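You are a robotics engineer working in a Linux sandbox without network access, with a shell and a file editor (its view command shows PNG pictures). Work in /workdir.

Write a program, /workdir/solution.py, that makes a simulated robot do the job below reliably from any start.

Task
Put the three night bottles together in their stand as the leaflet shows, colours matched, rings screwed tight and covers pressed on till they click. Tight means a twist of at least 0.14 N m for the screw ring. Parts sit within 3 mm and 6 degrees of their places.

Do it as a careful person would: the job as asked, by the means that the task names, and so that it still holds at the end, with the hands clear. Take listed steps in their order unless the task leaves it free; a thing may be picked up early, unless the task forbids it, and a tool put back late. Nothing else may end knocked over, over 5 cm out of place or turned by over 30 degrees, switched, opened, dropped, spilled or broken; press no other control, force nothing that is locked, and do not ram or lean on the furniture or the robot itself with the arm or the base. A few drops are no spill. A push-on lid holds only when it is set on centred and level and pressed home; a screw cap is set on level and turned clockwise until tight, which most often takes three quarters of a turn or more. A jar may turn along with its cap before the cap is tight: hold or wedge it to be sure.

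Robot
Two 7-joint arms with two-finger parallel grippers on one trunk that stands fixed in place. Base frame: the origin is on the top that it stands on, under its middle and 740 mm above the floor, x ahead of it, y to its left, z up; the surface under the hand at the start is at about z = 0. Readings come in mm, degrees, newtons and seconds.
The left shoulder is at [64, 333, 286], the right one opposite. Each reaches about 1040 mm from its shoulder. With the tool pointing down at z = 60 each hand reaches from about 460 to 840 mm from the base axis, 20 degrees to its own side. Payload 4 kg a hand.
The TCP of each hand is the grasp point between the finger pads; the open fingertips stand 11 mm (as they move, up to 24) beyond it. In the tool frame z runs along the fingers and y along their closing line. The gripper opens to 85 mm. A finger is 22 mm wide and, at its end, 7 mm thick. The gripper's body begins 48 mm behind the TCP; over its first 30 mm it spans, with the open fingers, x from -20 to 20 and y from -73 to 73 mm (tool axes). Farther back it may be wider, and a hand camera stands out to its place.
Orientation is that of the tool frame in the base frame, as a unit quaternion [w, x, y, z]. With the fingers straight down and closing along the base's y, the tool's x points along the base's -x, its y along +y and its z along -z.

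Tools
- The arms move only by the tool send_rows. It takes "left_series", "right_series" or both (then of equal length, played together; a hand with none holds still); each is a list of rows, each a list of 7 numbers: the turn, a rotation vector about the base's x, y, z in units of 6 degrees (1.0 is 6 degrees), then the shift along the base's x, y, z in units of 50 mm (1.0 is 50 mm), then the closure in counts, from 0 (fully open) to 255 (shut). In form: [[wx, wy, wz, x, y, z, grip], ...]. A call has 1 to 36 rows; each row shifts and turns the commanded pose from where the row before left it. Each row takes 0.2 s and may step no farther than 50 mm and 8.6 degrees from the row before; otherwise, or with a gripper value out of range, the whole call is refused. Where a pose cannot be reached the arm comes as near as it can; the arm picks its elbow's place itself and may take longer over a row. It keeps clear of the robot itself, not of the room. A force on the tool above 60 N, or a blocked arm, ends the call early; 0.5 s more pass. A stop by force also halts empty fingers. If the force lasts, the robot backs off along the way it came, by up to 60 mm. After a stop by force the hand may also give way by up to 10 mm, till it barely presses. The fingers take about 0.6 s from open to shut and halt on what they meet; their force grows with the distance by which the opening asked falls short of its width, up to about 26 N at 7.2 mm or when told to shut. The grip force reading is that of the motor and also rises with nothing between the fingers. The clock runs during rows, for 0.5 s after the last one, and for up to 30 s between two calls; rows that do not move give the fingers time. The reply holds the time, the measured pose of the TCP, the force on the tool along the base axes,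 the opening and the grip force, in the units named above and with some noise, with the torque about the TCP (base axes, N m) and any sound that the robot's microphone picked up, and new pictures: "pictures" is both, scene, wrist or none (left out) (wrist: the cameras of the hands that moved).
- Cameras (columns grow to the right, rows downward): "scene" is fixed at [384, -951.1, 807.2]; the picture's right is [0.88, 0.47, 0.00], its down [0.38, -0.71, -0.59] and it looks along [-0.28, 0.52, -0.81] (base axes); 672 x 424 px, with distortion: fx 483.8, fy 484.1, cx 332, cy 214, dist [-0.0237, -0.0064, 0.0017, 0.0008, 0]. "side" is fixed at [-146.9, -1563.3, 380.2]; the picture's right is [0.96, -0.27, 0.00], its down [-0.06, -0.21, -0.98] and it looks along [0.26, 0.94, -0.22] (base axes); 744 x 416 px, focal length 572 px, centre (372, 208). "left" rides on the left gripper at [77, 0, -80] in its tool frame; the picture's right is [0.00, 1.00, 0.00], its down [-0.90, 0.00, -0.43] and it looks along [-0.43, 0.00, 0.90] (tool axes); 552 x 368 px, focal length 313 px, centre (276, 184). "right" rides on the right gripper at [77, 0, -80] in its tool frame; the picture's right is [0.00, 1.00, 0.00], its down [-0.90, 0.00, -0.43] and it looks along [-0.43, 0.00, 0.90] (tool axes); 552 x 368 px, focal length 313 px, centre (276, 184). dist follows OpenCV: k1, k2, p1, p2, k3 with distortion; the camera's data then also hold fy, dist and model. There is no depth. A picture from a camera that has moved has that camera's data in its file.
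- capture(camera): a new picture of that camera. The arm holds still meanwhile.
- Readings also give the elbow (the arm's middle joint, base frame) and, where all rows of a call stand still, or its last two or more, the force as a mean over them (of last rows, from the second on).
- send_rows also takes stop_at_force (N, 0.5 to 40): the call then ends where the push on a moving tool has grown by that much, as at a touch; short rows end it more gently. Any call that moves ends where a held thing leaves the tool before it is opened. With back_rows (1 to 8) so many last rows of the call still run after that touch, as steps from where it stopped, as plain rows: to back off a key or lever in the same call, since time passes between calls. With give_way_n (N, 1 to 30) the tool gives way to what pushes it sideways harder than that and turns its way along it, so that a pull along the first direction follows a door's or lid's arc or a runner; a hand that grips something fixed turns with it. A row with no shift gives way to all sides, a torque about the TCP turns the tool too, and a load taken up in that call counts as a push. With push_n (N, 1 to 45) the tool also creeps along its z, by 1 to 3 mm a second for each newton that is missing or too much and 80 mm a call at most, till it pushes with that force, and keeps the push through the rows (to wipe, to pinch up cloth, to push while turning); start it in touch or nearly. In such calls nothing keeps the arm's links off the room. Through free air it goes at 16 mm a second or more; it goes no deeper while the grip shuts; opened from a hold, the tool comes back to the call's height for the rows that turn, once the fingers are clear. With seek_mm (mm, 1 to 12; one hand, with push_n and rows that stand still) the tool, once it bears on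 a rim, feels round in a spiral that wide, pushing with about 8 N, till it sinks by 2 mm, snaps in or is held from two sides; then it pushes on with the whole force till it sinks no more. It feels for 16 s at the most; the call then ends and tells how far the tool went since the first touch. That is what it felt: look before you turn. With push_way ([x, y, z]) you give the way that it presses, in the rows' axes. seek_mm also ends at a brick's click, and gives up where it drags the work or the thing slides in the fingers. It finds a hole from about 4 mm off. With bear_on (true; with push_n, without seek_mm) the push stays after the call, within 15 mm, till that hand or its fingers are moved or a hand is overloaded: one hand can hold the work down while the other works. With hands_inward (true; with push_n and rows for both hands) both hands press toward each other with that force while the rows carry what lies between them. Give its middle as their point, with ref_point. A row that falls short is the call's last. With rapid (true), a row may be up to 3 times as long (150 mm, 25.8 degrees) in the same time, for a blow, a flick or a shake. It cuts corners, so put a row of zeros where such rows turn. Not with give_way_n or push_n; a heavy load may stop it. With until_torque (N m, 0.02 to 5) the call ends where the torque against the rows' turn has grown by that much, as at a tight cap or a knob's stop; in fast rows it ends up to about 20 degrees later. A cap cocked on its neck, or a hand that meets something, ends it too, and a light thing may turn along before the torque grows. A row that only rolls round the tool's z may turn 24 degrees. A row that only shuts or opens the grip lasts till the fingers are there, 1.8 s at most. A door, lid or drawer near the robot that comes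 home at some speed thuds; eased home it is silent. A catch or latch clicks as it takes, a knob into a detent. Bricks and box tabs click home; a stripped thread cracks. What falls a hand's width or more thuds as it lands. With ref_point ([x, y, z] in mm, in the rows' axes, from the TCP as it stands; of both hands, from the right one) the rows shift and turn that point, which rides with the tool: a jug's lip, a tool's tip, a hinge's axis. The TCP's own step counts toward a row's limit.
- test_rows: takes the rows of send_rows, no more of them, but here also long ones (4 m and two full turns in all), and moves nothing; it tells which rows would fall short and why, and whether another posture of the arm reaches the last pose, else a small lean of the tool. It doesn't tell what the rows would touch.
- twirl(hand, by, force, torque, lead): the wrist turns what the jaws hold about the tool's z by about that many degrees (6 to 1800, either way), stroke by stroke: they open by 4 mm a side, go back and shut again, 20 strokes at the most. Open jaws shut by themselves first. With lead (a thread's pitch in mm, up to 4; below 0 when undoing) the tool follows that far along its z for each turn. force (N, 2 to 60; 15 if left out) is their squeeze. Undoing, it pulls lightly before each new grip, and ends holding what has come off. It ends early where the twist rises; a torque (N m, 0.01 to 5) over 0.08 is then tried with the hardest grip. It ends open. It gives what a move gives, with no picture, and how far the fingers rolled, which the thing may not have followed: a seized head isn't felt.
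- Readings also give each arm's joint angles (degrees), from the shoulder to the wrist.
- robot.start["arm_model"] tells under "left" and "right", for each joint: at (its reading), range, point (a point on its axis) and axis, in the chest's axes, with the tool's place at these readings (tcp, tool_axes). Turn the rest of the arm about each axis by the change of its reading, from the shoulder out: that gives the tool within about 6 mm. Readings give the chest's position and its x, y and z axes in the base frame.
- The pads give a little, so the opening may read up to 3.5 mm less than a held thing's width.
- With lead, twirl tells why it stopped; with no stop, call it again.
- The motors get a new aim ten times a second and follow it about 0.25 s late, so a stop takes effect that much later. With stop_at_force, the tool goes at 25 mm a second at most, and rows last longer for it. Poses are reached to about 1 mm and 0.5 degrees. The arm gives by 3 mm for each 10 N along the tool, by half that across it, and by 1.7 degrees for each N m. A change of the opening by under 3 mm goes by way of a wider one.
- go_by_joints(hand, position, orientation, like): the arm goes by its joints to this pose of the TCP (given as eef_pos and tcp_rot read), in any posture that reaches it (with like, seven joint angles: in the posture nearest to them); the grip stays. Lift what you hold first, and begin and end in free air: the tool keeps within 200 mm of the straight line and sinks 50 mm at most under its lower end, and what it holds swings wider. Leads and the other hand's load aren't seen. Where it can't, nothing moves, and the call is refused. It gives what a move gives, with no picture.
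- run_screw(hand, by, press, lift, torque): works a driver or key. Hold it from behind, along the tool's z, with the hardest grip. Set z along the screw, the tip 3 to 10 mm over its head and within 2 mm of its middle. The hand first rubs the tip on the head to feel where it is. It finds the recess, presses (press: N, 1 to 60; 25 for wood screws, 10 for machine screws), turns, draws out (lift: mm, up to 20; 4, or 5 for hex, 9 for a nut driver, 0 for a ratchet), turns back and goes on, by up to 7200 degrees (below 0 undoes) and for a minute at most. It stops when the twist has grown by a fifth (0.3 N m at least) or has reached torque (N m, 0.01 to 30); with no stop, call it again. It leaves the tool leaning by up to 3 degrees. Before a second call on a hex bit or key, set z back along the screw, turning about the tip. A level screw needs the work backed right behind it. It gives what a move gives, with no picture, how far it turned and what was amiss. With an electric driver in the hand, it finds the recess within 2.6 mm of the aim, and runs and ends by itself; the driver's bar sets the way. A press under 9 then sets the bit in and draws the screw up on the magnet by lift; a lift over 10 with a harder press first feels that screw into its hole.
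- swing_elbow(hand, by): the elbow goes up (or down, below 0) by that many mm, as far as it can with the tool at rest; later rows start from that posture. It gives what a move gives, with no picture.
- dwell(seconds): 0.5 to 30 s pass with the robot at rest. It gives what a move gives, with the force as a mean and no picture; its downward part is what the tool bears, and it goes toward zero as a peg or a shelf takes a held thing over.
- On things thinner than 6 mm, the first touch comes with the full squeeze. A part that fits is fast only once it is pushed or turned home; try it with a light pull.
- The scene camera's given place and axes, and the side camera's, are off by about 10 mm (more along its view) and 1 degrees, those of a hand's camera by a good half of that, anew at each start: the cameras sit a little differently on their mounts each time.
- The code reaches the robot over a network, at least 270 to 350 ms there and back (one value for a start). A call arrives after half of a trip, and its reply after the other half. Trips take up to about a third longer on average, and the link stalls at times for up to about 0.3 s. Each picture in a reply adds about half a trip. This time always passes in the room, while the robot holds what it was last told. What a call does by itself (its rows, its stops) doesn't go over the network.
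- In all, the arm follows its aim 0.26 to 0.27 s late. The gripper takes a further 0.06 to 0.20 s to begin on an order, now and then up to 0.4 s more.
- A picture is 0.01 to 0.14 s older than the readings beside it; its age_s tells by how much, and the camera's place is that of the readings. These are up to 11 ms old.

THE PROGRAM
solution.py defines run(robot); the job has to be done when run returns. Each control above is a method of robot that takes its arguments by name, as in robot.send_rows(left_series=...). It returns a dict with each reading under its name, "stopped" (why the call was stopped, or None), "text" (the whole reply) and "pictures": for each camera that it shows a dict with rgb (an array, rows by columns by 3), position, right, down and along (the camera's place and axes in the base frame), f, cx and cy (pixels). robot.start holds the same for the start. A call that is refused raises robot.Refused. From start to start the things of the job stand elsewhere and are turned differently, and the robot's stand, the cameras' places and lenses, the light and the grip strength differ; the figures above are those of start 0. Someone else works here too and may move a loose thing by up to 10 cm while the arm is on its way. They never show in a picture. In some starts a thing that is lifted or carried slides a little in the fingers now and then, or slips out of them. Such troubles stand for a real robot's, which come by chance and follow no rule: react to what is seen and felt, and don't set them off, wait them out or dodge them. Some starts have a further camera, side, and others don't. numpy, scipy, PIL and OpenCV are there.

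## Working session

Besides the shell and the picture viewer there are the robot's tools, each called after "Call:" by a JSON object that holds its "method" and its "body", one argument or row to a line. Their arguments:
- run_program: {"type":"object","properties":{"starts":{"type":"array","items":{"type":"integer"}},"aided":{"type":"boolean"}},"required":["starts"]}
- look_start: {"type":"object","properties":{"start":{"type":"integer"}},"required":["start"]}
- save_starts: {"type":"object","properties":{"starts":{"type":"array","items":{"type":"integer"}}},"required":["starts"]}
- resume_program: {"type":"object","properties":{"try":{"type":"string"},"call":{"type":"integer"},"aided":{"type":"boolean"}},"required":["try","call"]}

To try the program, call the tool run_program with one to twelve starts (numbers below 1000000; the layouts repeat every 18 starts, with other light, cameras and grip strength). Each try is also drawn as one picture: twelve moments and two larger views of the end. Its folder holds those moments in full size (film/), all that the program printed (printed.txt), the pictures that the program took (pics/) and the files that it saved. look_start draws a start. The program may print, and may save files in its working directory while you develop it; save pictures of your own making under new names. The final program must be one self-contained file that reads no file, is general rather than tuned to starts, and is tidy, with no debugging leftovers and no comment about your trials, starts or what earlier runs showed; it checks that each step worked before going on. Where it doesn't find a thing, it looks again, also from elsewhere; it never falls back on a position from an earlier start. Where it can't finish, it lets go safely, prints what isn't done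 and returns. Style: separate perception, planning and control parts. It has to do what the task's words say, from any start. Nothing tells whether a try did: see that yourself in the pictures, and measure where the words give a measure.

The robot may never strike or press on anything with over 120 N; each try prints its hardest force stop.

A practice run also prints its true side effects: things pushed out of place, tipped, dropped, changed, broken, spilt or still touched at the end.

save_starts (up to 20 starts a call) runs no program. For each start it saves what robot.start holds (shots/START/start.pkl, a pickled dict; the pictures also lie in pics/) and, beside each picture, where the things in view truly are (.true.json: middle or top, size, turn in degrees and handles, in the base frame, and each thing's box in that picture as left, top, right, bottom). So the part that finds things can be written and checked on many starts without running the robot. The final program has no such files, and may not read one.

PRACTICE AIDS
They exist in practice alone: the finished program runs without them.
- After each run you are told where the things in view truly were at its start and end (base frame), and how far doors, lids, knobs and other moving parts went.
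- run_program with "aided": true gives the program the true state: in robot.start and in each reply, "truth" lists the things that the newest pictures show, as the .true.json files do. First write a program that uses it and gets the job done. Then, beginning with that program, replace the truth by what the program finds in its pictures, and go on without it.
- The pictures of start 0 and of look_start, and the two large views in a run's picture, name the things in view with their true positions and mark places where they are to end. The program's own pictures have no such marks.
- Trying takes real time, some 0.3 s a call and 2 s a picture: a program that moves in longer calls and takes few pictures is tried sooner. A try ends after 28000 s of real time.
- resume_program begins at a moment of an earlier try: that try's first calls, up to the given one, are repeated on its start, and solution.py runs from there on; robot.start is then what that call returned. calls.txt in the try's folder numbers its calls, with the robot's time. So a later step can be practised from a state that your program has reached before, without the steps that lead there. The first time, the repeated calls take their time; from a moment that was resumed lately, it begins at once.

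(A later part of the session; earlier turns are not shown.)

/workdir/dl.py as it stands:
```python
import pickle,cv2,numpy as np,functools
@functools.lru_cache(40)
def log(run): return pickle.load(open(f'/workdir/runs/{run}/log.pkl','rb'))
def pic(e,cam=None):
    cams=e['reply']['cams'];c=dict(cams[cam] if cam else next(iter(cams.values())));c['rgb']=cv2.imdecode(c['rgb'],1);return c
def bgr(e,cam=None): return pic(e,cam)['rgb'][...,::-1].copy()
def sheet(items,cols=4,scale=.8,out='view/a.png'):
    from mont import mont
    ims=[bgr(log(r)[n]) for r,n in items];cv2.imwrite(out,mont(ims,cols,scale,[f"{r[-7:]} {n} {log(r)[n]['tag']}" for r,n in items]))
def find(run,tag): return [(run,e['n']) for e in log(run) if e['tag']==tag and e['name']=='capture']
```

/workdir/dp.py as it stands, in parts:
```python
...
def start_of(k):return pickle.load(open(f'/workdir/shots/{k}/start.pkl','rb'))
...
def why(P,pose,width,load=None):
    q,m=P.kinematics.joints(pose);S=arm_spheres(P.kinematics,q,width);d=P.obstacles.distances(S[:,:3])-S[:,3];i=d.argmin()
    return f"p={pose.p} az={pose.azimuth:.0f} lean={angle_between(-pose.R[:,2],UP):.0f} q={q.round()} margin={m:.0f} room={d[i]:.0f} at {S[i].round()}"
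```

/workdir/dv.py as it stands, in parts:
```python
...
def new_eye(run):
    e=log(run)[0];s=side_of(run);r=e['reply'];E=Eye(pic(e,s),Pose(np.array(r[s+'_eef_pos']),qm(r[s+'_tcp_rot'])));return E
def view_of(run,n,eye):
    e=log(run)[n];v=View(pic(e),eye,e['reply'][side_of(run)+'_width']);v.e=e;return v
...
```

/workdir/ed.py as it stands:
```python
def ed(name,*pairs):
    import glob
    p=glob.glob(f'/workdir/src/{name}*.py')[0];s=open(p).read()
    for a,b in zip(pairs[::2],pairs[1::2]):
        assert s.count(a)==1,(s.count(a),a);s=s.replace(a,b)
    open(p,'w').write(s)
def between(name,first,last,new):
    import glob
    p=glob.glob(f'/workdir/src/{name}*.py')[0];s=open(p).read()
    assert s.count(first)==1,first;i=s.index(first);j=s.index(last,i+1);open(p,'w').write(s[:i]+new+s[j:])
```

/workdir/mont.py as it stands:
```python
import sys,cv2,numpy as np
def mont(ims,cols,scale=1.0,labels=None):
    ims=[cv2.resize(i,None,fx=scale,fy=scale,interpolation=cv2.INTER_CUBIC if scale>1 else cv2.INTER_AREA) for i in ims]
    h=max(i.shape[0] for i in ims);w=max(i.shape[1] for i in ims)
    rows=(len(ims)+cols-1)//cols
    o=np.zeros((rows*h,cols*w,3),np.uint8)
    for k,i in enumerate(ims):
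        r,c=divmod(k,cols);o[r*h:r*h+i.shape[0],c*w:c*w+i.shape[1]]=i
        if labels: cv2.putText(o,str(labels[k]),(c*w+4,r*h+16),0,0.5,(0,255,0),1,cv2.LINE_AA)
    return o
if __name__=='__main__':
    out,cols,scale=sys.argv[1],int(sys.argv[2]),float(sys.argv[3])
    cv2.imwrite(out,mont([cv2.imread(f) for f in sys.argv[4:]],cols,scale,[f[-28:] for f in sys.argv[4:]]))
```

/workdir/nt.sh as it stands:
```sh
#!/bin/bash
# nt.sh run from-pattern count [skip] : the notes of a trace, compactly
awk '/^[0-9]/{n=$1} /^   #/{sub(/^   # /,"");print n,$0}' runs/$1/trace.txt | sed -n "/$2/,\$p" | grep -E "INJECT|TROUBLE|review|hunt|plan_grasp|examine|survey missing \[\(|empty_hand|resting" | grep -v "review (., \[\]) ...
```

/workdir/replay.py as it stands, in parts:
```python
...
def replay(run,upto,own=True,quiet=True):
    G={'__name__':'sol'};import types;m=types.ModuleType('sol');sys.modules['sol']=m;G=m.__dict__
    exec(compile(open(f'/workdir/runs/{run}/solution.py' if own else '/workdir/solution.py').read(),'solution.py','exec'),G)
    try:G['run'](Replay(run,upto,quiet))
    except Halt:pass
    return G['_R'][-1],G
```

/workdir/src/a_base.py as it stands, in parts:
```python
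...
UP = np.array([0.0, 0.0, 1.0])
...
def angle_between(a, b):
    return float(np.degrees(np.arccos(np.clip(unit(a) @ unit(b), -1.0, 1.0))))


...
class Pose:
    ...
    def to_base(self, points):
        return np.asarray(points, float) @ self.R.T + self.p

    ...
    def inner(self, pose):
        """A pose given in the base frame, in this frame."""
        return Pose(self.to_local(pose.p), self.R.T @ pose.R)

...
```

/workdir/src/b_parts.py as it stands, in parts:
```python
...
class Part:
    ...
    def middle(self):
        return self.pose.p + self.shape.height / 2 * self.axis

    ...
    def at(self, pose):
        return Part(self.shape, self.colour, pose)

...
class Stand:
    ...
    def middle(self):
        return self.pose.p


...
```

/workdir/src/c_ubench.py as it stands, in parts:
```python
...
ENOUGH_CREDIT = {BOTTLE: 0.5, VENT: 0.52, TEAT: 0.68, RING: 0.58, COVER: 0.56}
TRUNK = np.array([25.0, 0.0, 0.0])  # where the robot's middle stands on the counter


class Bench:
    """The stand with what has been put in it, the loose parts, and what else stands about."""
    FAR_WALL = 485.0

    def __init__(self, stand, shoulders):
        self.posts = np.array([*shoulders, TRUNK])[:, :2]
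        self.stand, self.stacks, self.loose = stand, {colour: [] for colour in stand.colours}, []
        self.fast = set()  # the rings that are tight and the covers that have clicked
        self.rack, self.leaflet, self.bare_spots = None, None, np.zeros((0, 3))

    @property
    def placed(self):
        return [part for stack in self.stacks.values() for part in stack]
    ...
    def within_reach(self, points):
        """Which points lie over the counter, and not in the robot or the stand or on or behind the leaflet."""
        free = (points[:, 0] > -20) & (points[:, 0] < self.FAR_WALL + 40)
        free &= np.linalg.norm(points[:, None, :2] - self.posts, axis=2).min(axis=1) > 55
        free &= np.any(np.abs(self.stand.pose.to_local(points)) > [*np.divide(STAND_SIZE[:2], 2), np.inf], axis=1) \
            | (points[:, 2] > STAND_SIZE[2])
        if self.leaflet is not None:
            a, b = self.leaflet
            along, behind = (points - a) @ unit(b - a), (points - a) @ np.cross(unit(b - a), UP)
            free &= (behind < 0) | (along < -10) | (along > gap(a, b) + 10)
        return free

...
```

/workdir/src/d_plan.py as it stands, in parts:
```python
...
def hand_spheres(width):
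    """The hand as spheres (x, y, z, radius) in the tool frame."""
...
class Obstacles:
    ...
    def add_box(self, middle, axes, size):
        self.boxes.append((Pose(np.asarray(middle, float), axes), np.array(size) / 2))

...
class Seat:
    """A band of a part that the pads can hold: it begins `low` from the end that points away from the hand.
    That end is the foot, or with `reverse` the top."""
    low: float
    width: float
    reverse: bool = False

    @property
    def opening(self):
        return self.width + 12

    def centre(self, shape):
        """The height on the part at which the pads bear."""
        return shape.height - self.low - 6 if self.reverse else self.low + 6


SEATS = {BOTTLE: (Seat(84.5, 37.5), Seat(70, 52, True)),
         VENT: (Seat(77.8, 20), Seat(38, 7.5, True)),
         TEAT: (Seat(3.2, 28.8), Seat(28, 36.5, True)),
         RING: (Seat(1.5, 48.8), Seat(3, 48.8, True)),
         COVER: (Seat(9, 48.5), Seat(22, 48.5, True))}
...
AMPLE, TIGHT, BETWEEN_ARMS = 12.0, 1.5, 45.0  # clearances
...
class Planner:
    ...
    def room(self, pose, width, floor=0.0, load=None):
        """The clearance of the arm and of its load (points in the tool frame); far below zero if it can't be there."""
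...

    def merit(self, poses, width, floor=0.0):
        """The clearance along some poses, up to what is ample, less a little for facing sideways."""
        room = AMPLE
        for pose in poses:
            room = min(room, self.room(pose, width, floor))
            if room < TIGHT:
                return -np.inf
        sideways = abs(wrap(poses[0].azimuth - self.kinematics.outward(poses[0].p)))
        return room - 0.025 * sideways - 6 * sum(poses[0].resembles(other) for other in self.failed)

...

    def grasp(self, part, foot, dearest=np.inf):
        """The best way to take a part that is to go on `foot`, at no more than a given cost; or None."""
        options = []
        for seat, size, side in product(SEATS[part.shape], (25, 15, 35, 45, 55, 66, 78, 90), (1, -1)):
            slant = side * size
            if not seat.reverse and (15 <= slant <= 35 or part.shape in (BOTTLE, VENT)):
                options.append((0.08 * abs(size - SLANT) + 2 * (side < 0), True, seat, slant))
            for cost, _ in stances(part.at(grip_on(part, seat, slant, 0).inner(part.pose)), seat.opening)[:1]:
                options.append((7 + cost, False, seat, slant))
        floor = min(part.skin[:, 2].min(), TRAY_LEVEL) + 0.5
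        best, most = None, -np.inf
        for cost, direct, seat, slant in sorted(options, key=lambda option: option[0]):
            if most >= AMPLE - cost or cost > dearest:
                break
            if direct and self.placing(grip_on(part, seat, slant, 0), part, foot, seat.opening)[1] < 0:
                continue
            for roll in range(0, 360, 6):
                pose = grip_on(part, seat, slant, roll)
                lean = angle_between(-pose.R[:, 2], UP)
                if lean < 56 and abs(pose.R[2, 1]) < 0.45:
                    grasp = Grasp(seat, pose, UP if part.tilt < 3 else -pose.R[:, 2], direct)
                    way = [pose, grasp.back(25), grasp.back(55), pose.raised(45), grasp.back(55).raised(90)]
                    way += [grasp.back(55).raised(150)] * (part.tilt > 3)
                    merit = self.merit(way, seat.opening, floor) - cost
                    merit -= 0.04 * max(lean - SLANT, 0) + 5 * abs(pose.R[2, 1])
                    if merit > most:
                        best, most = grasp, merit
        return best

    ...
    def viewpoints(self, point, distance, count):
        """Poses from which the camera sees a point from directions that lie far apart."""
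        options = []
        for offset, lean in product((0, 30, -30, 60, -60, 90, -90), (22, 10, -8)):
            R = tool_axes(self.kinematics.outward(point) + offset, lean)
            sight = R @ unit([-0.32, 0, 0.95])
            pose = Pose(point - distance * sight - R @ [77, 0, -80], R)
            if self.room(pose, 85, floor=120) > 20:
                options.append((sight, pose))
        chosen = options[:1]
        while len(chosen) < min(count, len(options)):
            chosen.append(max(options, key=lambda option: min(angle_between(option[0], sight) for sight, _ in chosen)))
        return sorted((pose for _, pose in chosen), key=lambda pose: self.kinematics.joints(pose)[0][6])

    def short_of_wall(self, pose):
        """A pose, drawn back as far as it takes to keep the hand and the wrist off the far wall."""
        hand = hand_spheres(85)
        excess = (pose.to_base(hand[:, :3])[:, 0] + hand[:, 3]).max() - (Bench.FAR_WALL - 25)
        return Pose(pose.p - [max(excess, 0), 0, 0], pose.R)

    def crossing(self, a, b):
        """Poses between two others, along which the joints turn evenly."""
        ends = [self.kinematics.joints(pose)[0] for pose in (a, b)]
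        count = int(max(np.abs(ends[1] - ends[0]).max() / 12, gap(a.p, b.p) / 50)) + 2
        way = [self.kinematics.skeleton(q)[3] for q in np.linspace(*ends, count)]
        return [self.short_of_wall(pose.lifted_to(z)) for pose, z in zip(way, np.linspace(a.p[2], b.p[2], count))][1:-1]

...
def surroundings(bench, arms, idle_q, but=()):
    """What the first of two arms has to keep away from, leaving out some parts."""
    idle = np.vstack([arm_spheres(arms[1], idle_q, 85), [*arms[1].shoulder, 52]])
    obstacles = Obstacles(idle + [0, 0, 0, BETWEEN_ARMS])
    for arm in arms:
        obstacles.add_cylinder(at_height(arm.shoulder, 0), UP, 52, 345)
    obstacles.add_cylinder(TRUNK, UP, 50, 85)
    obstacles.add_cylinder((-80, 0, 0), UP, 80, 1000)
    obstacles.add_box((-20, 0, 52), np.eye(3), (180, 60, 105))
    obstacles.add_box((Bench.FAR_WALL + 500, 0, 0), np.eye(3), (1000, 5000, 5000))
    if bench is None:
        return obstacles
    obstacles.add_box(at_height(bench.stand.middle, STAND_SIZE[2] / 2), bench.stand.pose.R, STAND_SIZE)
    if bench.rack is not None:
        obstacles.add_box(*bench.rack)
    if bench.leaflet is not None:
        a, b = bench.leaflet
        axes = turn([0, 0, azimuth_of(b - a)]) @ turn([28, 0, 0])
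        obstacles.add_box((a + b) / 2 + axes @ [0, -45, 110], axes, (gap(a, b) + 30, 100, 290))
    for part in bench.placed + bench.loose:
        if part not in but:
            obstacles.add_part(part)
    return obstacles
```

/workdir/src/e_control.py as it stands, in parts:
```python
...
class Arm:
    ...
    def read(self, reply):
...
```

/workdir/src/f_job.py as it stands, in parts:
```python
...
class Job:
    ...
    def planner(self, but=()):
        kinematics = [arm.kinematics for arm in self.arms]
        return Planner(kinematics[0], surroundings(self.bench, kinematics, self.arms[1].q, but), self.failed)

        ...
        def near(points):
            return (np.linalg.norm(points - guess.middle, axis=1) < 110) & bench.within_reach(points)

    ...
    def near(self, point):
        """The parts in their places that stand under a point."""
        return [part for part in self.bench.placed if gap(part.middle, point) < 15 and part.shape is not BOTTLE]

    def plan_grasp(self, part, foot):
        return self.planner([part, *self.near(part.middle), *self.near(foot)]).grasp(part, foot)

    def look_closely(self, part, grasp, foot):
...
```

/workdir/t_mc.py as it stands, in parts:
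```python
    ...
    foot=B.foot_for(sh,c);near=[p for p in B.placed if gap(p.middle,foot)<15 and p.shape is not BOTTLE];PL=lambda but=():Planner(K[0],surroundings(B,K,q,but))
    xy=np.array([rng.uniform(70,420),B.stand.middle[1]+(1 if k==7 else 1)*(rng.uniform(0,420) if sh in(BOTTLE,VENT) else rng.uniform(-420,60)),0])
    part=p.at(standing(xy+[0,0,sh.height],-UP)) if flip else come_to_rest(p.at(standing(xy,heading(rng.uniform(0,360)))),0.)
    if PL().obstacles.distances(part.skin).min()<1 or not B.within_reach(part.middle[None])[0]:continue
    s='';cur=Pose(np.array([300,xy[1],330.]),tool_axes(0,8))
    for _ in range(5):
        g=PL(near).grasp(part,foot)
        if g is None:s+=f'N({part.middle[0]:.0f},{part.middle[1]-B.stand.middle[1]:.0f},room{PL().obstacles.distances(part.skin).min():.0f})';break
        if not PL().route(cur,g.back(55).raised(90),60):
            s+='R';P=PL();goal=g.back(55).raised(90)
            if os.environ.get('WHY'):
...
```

View /workdir/view/a.png

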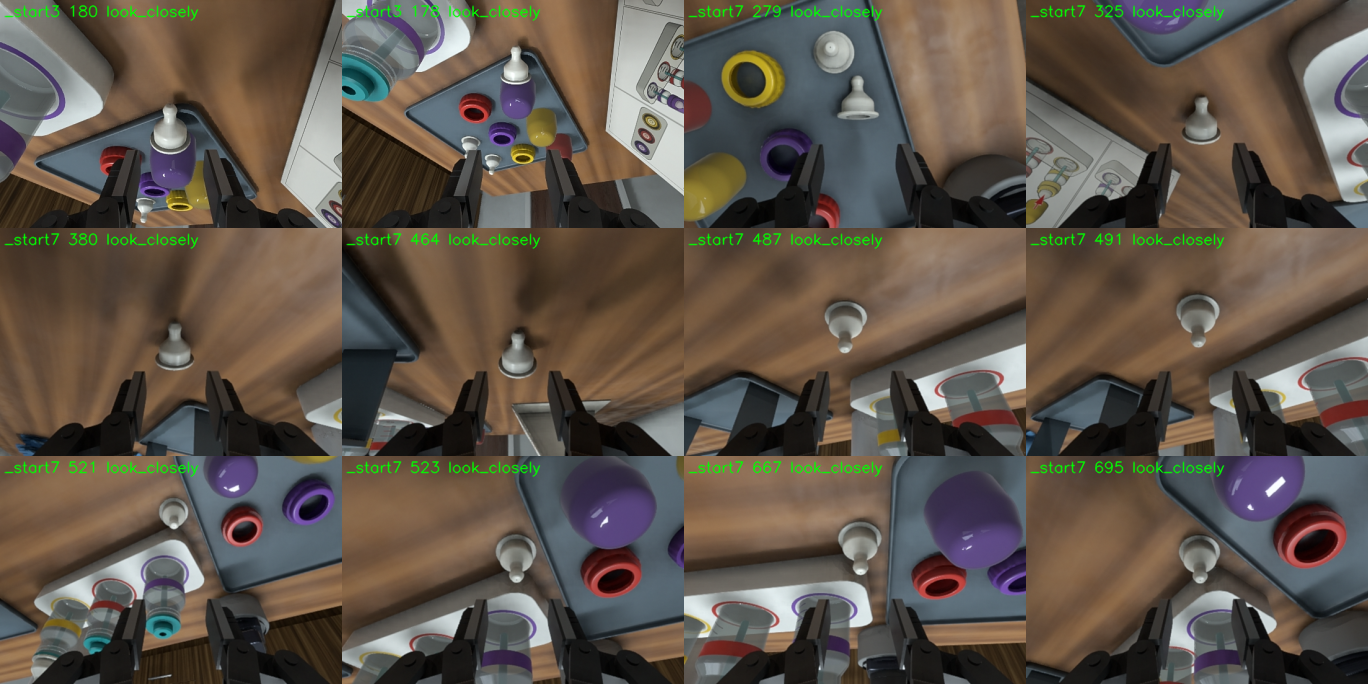

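```bash
cd /workdir; ./nt.sh 024_start6 INJECT 6; ./nt.sh 024_start11 "INJECT drop ('carry', 'cover" 24; grep -n "pin_down" runs/024_start11/trace.txt | tail -22 | cut -c1-80 | awk '{$1="";$2="";$3="";printf "%s |",$0}'; cat > t_x.py <<'E'
from dp import *
import replay
L=log('024_start6');n=[e['n'] for e in L if e['tag']=='survey' and e['n']>50]
last=[a for a,b in zip(n,n[1:]+[1e9]) if b-a>1]
j,G=replay.replay('024_start6',int(open('/tmp/n').read()));b=j.bench
print([(str(p),p.middle,p.axis) for p in b.loose if p.tilt>3],b.rack)
p=[p for p in b.loose if p.tilt>3][0];P=j.planner([p])
for seat in G['SEATS'][p.shape]:
  for slant in (55,66,78,90,-90,-78,-66,-55):
    o=[]
    for roll in range(0,360,6):
        pose=G['grip_on'](p,seat,slant,roll);lean=angle_between(-pose.R[:,2],UP)
        if lean<56 and abs(pose.R[2,1])<.45:o.append((P.room(pose,seat.opening,4.5),pose))
    if o:r,pose=max(o,key=lambda a:a[0]);print(seat.reverse,slant,round(r),why(P,pose,seat.opening),len(G['stances'](p.at(pose.inner(p.pose)),seat.opening)))
E
grep -B3 -m1 "TROUBLE advance\|can't get" runs/024_start6/trace.txt | cut -c1-80; ./nt.sh 024_start6 INJECT 40 | grep -m1 hunt | cut -d' ' -f1 > /tmp/n; python3 t_x.py | cut -c1-200
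```

```text
52 INJECT drop ('carry', 'bottle', 1, 0.5) red bottle [188.6 -160.4 242. ]
54 TROUBLE hover the held thing left the tool
82 hunt ['red bottle [185.1 -76.1 30.3] 90']
82 plan_grasp None
110 hunt ['red bottle [184.9 -76.3 30.3] 90']
110 plan_grasp None
351 INJECT drop ('carry', 'cover', 0, 0.85) yellow cover [250.4 -300.5 199.3]
353 TROUBLE hover the held thing left the tool
372 hunt []
398 hunt []
398 G False low=9 az=-24 lean=45 slant=45
408 examine True yellow cover err=[-3.8 -1.9 -5.8] tilt=159.8/108
408 G False low=22 az=-27 lean=54 slant=114
414 examine True yellow cover err=[-1. -8.1 -12.6] tilt=159.4/108
414 G False low=22 az=-28 lean=50 slant=114
419 examine True yellow cover err=[-2.7 -4.6 -11.5] tilt=160.9/108
419 G False low=22 az=-27 lean=45 slant=125
419 TROUBLE look_closely it doesn't keep still
444 hunt []
470 hunt []
470 survey missing [('cover', 'yellow')]
489 hunt []
513 hunt []
513 survey missing [('cover', 'yellow')]
534 hunt []
562 hunt []
562 survey missing [('cover', 'yellow')]
583 hunt []
607 hunt []
607 survey missing [('cover', 'yellow')]
   0.00 None |   0.00 None |   0.00 None |   0.00 None |   0.00 None |   0.00 None |   0.00 None |   0.00 None |   0.00 None |   0.00 None |   0.73 (array([ 234.5, -705.3, 28. ]), 1) |   0.79 (array([ 227.6, -553.5, 27.8]), 1) |   0.00 None |   0.00 None |   0.00 None |   0.00 None |   0.00 None |   0.00 None |   0.00 None |   0.00 None |   0.00 None |   0.00 None |INJECT ('carry', 'bottle', 1) [ 188.6 -160.4  242. ]
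Setback with the bottle for the red well: the held thing left the tool.
Setback with the bottle for the red well: the fingers can't get at it.
sim 220 calls 0 real 50 MB 348
[('red bottle', array([185.1, -76.1,  30.3]), array([ 0.1,  1. , -0. ]))] (array([251.4, -38.6,  38.9]), array([[ 0., -1.,  0.],
       [ 1.,  0.,  0.],
       [ 0.,  0.,  1.]]), (231.9671711746901, 56, np.float64(77.82615778843896)))
False 55 -26 p=[193.7 -23.2  39.9] az=-98 lean=36 q=[  69.   52.   -0.   92.    3.   72. -167.] margin=8 room=-26 at [246.  -7.  68.  16.] 36
False 66 -14 p=[189.7 -25.2  42.1] az=-98 lean=27 q=[ 79.  44.  -0. 106.  15.  55. 169.] margin=6 room=-14 at [ 159.    9.  102.   28.] 36
False 78 -9 p=[187.3 -28.5  43.6] az=-98 lean=22 q=[ 83.  38.  -0. 119.  27.  40. 153.] margin=22 room=-9 at [ 172.   38.  120.   20.] 36
False 90 -1 p=[184.9 -32.4  44.2] az=-98 lean=24 q=[ 90.  35.  -0. 131.  55.  30. 121.] margin=14 room=-1 at [210. -36.  81.  15.] 36
False -90 -1 p=[184.9 -32.4  44.2] az=82 lean=24 q=[ 90.  35.  -0. 131.  55.  30. -59.] margin=14 room=-1 at [210. -36.  81.  15.] 35
False -78 -5 p=[186.  -28.3  43.1] az=82 lean=27 q=[ 88.  39.  -0. 119.  33.  43. -37.] margin=26 room=-5 at [ 170.   74.  110.   19.] 35
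False -66 -14 p=[189.7 -25.2  42.1] az=82 lean=27 q=[ 79.  44.  -0. 106.  15.  55. -11.] margin=39 room=-14 at [ 159.    9.  102.   28.] 35
False -55 -23 p=[192.6 -23.   39.9] az=82 lean=35 q=[72. 51. -0. 93.  6. 70.  6.] margin=47 room=-23 at [ 177.   21.   99.   28.] 35
True 55 -99 p=[ 183.1 -113.8   38. ] az=82 lean=41 q=[   8.   49.   -0.  153. -101.   40.  174.] margin=-8 room=-27 at [ 230. -136.   40.   15.] 36
True 66 -99 p=[ 184.3 -111.8   40. ] az=82 lean=33 q=[ 20.  39.  -0. 147. -84.  32. 142.] margin=-2 room=-32 at [ 244. -138.   56.   16.] 36
True 78 -29 p=[ 184.3 -108.6   42.1] az=82 lean=21 q=[ 35.  32.  -0. 142. -63.  23. 107.] margin=3 room=-29 at [ 234. -121.   53.   15.] 36
True 90 -25 p=[ 182.5 -104.5   43.7] az=82 lean=6 q=[ 55.  28.  -0. 138. -17.  17.  43.] margin=2 room=-25 at [ 230. -111.   66.   15.] 36
True -90 -25 p=[ 182.5 -104.5   43.7] az=-98 lean=6 q=[  55.   28.   -0.  138.  -17.   17. -137.] margin=2 room=-25 at [ 230. -111.   66.   15.] 37
True -78 -29 p=[ 184.3 -108.6   42.1] az=-98 lean=21 q=[ 35.  32.  -0. 142. -63.  23. -73.] margin=3 room=-29 at [ 234. -121.   53.   15.] 37
True -66 -99 p=[ 180.2 -111.2   40.9] az=-98 lean=24 q=[  43.   39.   -0.  164. -159.   44.   21.] margin=-49 room=-19 at [ 223. -128.   65.   15.] 36
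True -55 -99 p=[ 179.9 -113.3   38.7] az=-98 lean=35 q=[  24.   86.   -0.  180. -150.  104.   60.] margin=-40 room=-22 at [ 165. -231.   69.   19.] 36
```

```bash
cd /workdir; python3 - <<'E'
from dv import *
items=[]
for run in('024_start12','024_start11'):
    L=log(run);eye=new_eye(run);got=[]
    for e in L:
        if e['name']=='capture' and e['tag']=='survey':
            v=view_of(run,e['n'],eye)
            if v.tool.lean<-20 and len(got)<2:got.append((run,e['n']))
    items+=got
print(items)
ims=[bgr(log(r)[n]) for r,n in items]+[cv2.imread(f'shots/{k}/pics/000_side.png') for k in range(18) if os.path.exists(f'shots/{k}/pics/000_side.png')][:2]
cv2.imwrite('view/a.png',mont([cv2.resize(i,(552,368)) for i in ims],3,.8))
print([k for k in range(18) if os.path.exists(f'shots/{k}/pics/000_side.png')])
E
```

```text
[('024_start12', 97), ('024_start12', 100), ('024_start11', 382), ('024_start11', 385)]
[0, 1, 2, 3, 4, 5, 6, 7, 8, 9, 10, 11, 12, 13, 14, 15, 16, 17]
```

View /workdir/view/a.png

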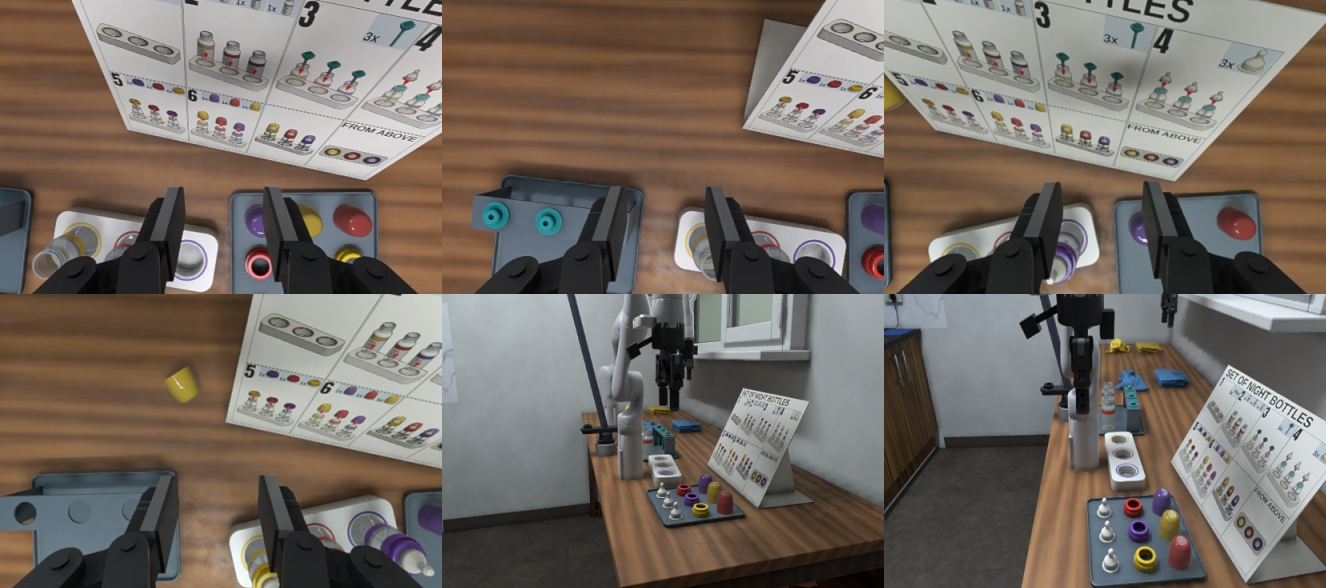

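```bash
cd /workdir; cat > t_x.py <<'E'
from dp import *
ims=[]
def proj(c,P):
    R=np.column_stack([c['right'],c['down'],c['along']]);l=(P-np.array(c['position']))@R;ok=l[:,2]>50
    px,_=cv2.projectPoints(l[ok].reshape(-1,1,3),np.zeros(3),np.zeros(3),np.array([[c['f'],0,c['cx']],[0,c.get('fy',c['f']),c['cy']],[0,0,1.]]),np.array(c.get('dist',[0]*5),float));return px[:,0]
for k in (0,1,3,7,12,16):
  st=start_of(k)
  for cam in('side','scene'):
    c=st['pictures'][cam];im=np.array(c['rgb'])[...,::-1].copy()
    for (x,z),col in(((485,330),(0,0,255)),((485,380),(0,255,255)),((690,0),(0,255,0)),((690,330),(255,0,0))):
        P=np.array([(x,y,z) for y in range(-500,900,25)],float)
        for p in proj(c,P):
            if abs(p).max()<2000:cv2.circle(im,tuple(np.int32(p)),1,col,-1)
    h,w=im.shape[:2];ims.append(cv2.resize(im,(680,400)))
cv2.imwrite('view/a.png',mont(ims,4,.52))
E
python3 t_x.py
```

```text
(no output)
```

View /workdir/view/a.png

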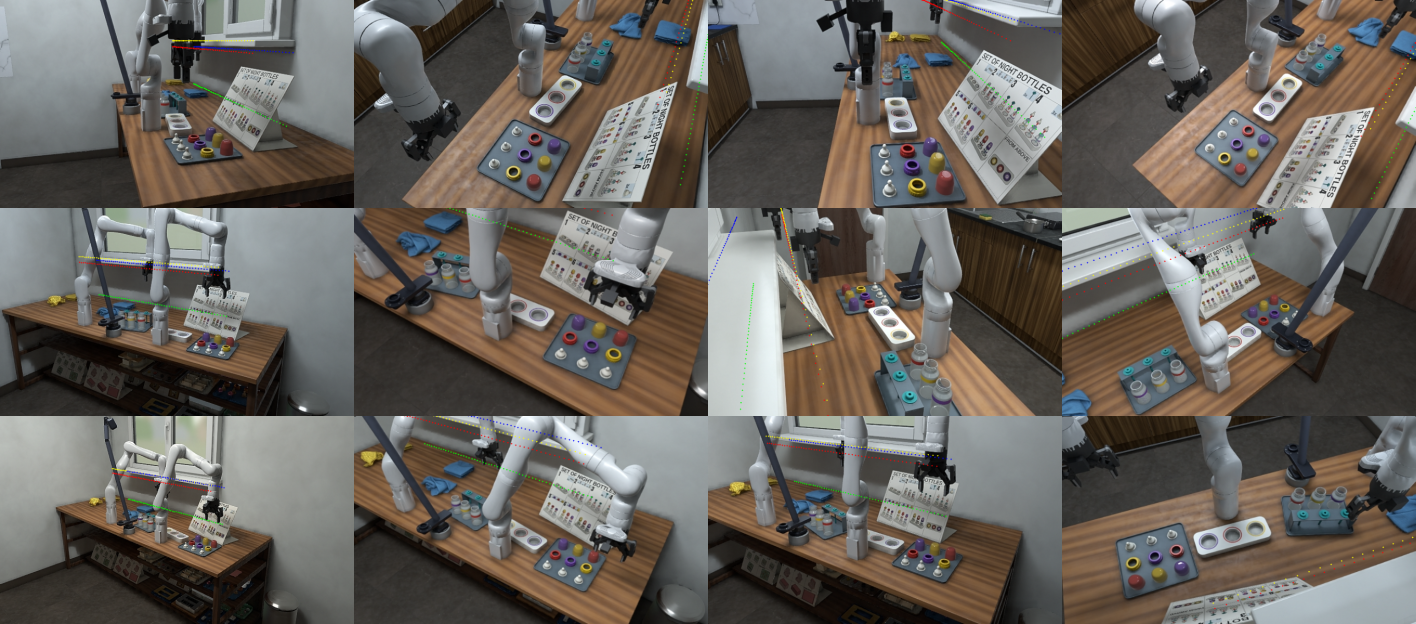

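```bash
cd /workdir; python3 - <<'E'
from ed import *
ed('c_ub','''TRUNK = np.array([25.0, 0.0, 0.0])  # where the robot's middle stands on the counter
''','''TRUNK = np.array([25.0, 0.0, 0.0])  # where the robot's middle stands on the counter
WALL_X, SILL_X, SILL_Z = 685.0, 485.0, 330.0  # the wall behind the counter, and the window sill that juts out from it
''','''    FAR_WALL = 485.0

''','''
''','''(points[:, 0] < self.FAR_WALL + 40)''','''(points[:, 0] < WALL_X)''')
ed('d_','''    obstacles.add_box((Bench.FAR_WALL + 500, 0, 0), np.eye(3), (1000, 5000, 5000))
''','''    obstacles.add_box((WALL_X + 500, 0, 0), np.eye(3), (1000, 5000, 5000))
    obstacles.add_box((SILL_X + 500, 0, SILL_Z + 500), np.eye(3), (1000, 5000, 1000))
''','''    reverse: bool = False

    @property
    def opening(self):
        return self.width + 12
''','''    reverse: bool = False
    slack: float = 12.0  # by which the fingers open wider than the band

    @property
    def opening(self):
        return self.width + self.slack
''','''    def merit(self, poses, width, floor=0.0):
        """The clearance along some poses, up to what is ample, less a little for facing sideways."""
        room = AMPLE
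        for pose in poses:
            room = min(room, self.room(pose, width, floor))
''','''    def merit(self, poses, width, floor=0.0, squeeze=0.0):
        """The clearance along some poses, up to what is ample, less a little for facing sideways.

        The first two poses, to which the hand feels its way, may be tighter by `squeeze`.
        """
        room = AMPLE
        for i, pose in enumerate(poses):
            room = min(room, self.room(pose, width, floor) + squeeze * (i < 2))
''','''    def grasp(self, part, foot, dearest=np.inf):
        """The best way to take a part that is to go on `foot`, at no more than a given cost; or None."""
        options = []
        for seat, size, side in product(SEATS[part.shape], (25, 15, 35, 45, 55, 66, 78, 90), (1, -1)):
''','''    def grasp(self, part, foot, dearest=np.inf, squeeze=0.0):
        """The best way to take a part that is to go on `foot`, at no more than a given cost; or None.

        With a `squeeze`, the fingers open less and go nearer to other things.
        """
        options, seats = [], [replace(seat, slack=seat.slack - squeeze) for seat in SEATS[part.shape]]
        for seat, size, side in product(seats, (25, 15, 35, 45, 55, 66, 78, 90), (1, -1)):
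''','''self.merit(way, seat.opening, floor) - cost''','''self.merit(way, seat.opening, floor, squeeze) - cost''',
'''        for offset, lean in product((0, 30, -30, 60, -60, 90, -90), (22, 10, -8)):
            R =''','''        for offset, lean in product((0, 30, -30, 60, -60, 90, -90, 120, -120, 150, -150), (22, 10, -8, 36)):
            if (abs(offset) > 90 or lean > 22) and point[0] < SILL_X - 100:
                continue
            R =''')
between('d_','''    def short_of_wall(self''','''    def crossing(self''','''    def short_of_sill(self, pose):
        """A pose, drawn back as far as it takes to keep the hand and the wrist off the window sill."""
        hand = hand_spheres(85)
        x, _, z = pose.to_base(hand[:, :3]).T + hand[:, 3] + 25
        return Pose(pose.p - [np.max(x - SILL_X, where=z > SILL_Z, initial=0), 0, 0], pose.R)

''')
ed('d_','self.short_of_wall(','self.short_of_sill(')
ed('f_','''        return self.planner([part, *self.near(part.middle), *self.near(foot)]).grasp(part, foot)
''','''        """The best grasp with room to spare, else one with less and less; or None."""
        planner = self.planner([part, *self.near(part.middle), *self.near(foot)])
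        return next(filter(None, (planner.grasp(part, foot, squeeze=squeeze) for squeeze in (0.0, 3.0, 6.0))), None)
''')
E
python3 - <<'E'
s=open('/workdir/t_mc.py').read()
s=s.replace("g=PL(near).grasp(part,foot)\n","for sq in (0,3,6):\n            g=PL(near).grasp(part,foot,squeeze=sq)\n            if g:s+='+'*(sq//3);break\n").replace("rng.uniform(70,420)","rng.uniform(*eval(os.environ.get('X','70,420')))")
s=s.replace("    s='';cur=","    s='' if len(PL().viewpoints(part.middle,260,3))>1 else f'v{part.middle[0]:.0f}';cur=").replace("s+='R';P","s+=f'R{part.middle[0]:.0f}';P")
open('/workdir/t_mc.py','w').write(s)
E
(timeout 560 python3 t_mc.py 1 24 teat vent bottle > /tmp/a.txt &  X=430,665 timeout 560 python3 t_mc.py 2 12 bottle vent cover ring > /tmp/b.txt; wait); cat /tmp/a.txt /tmp/b.txt
```

```text
teat 6 s: lu24/-54D25 u32/-58D25 ++lu28/-62D25 u28/-62D25 lu28/-62D25 +lu32/46D25 u32/46D25 lu32/-58D25 +lu28/-62D25 lu32/-58D25 u28/-62D25 u24/-54D25 lu24/-54D25 +lu24/-54D25 ++lu24/-54D25 lu32/46D25 N(318,-401,room4) u32/-58D25 u28/-62D25 u32/46D25 u28/-62D25 lu32/-46D25 u32/-58D25 v110lu28/-62D25
vent 3 s: D90 D-55 D90 D90 ++D78 lD90 D66 D45 D-55 D78 D90 D66 D78 D78 D78 r-90 N(105,308,room51) lD90 D78 D90 D90 lD78 ++lD78 D35
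bottle 4 s: D55 u8/82D25 D78 lD66 u8/82D25 D45 D78 D78 lD66 lD78 lu8/82D15 D78 u8/-82D25 D66 N(105,329,room6) D45 lD78 u8/-82D25 D78 u8/-82D25 r-66 r-45 D78 D35
bottle 5 s: lD45 v615N(615,279,room24) v552N(552,139,room45) v611N(611,213,room37) N(558,323,room98) v629N(629,149,room15) v586N(586,300,room43) D45 D45 N(521,271,room135) D78 v627N(627,220,room23)
vent 3 s: N(506,282,room128) v584N(584,55,room27) v616N(616,195,room26) D45 D66 N(509,347,room151) D66 D55 D45 v616N(616,347,room32) D66 D35
cover 4 s: v658N(658,57,room4) v596N(596,56,room18) v648N(648,44,room13) v602N(602,-396,room43) v640N(640,64,room19) v624N(624,-327,room25) v614N(614,27,room38) v607N(607,-360,room19) lu9/46D25 v563N(563,40,room7) v592N(592,32,room14) v653N(653,-418,room5)
ring 3 s: v594N(594,45,room26) v665N(665,12,room4) D35 v577N(577,41,room7) N(550,-397,room35) v628N(628,-330,room30) v636N(636,-352,room25) v651N(651,-400,room13) v599N(599,-407,room49) N(560,-388,room24) ++lD35 u1/-54D25
```

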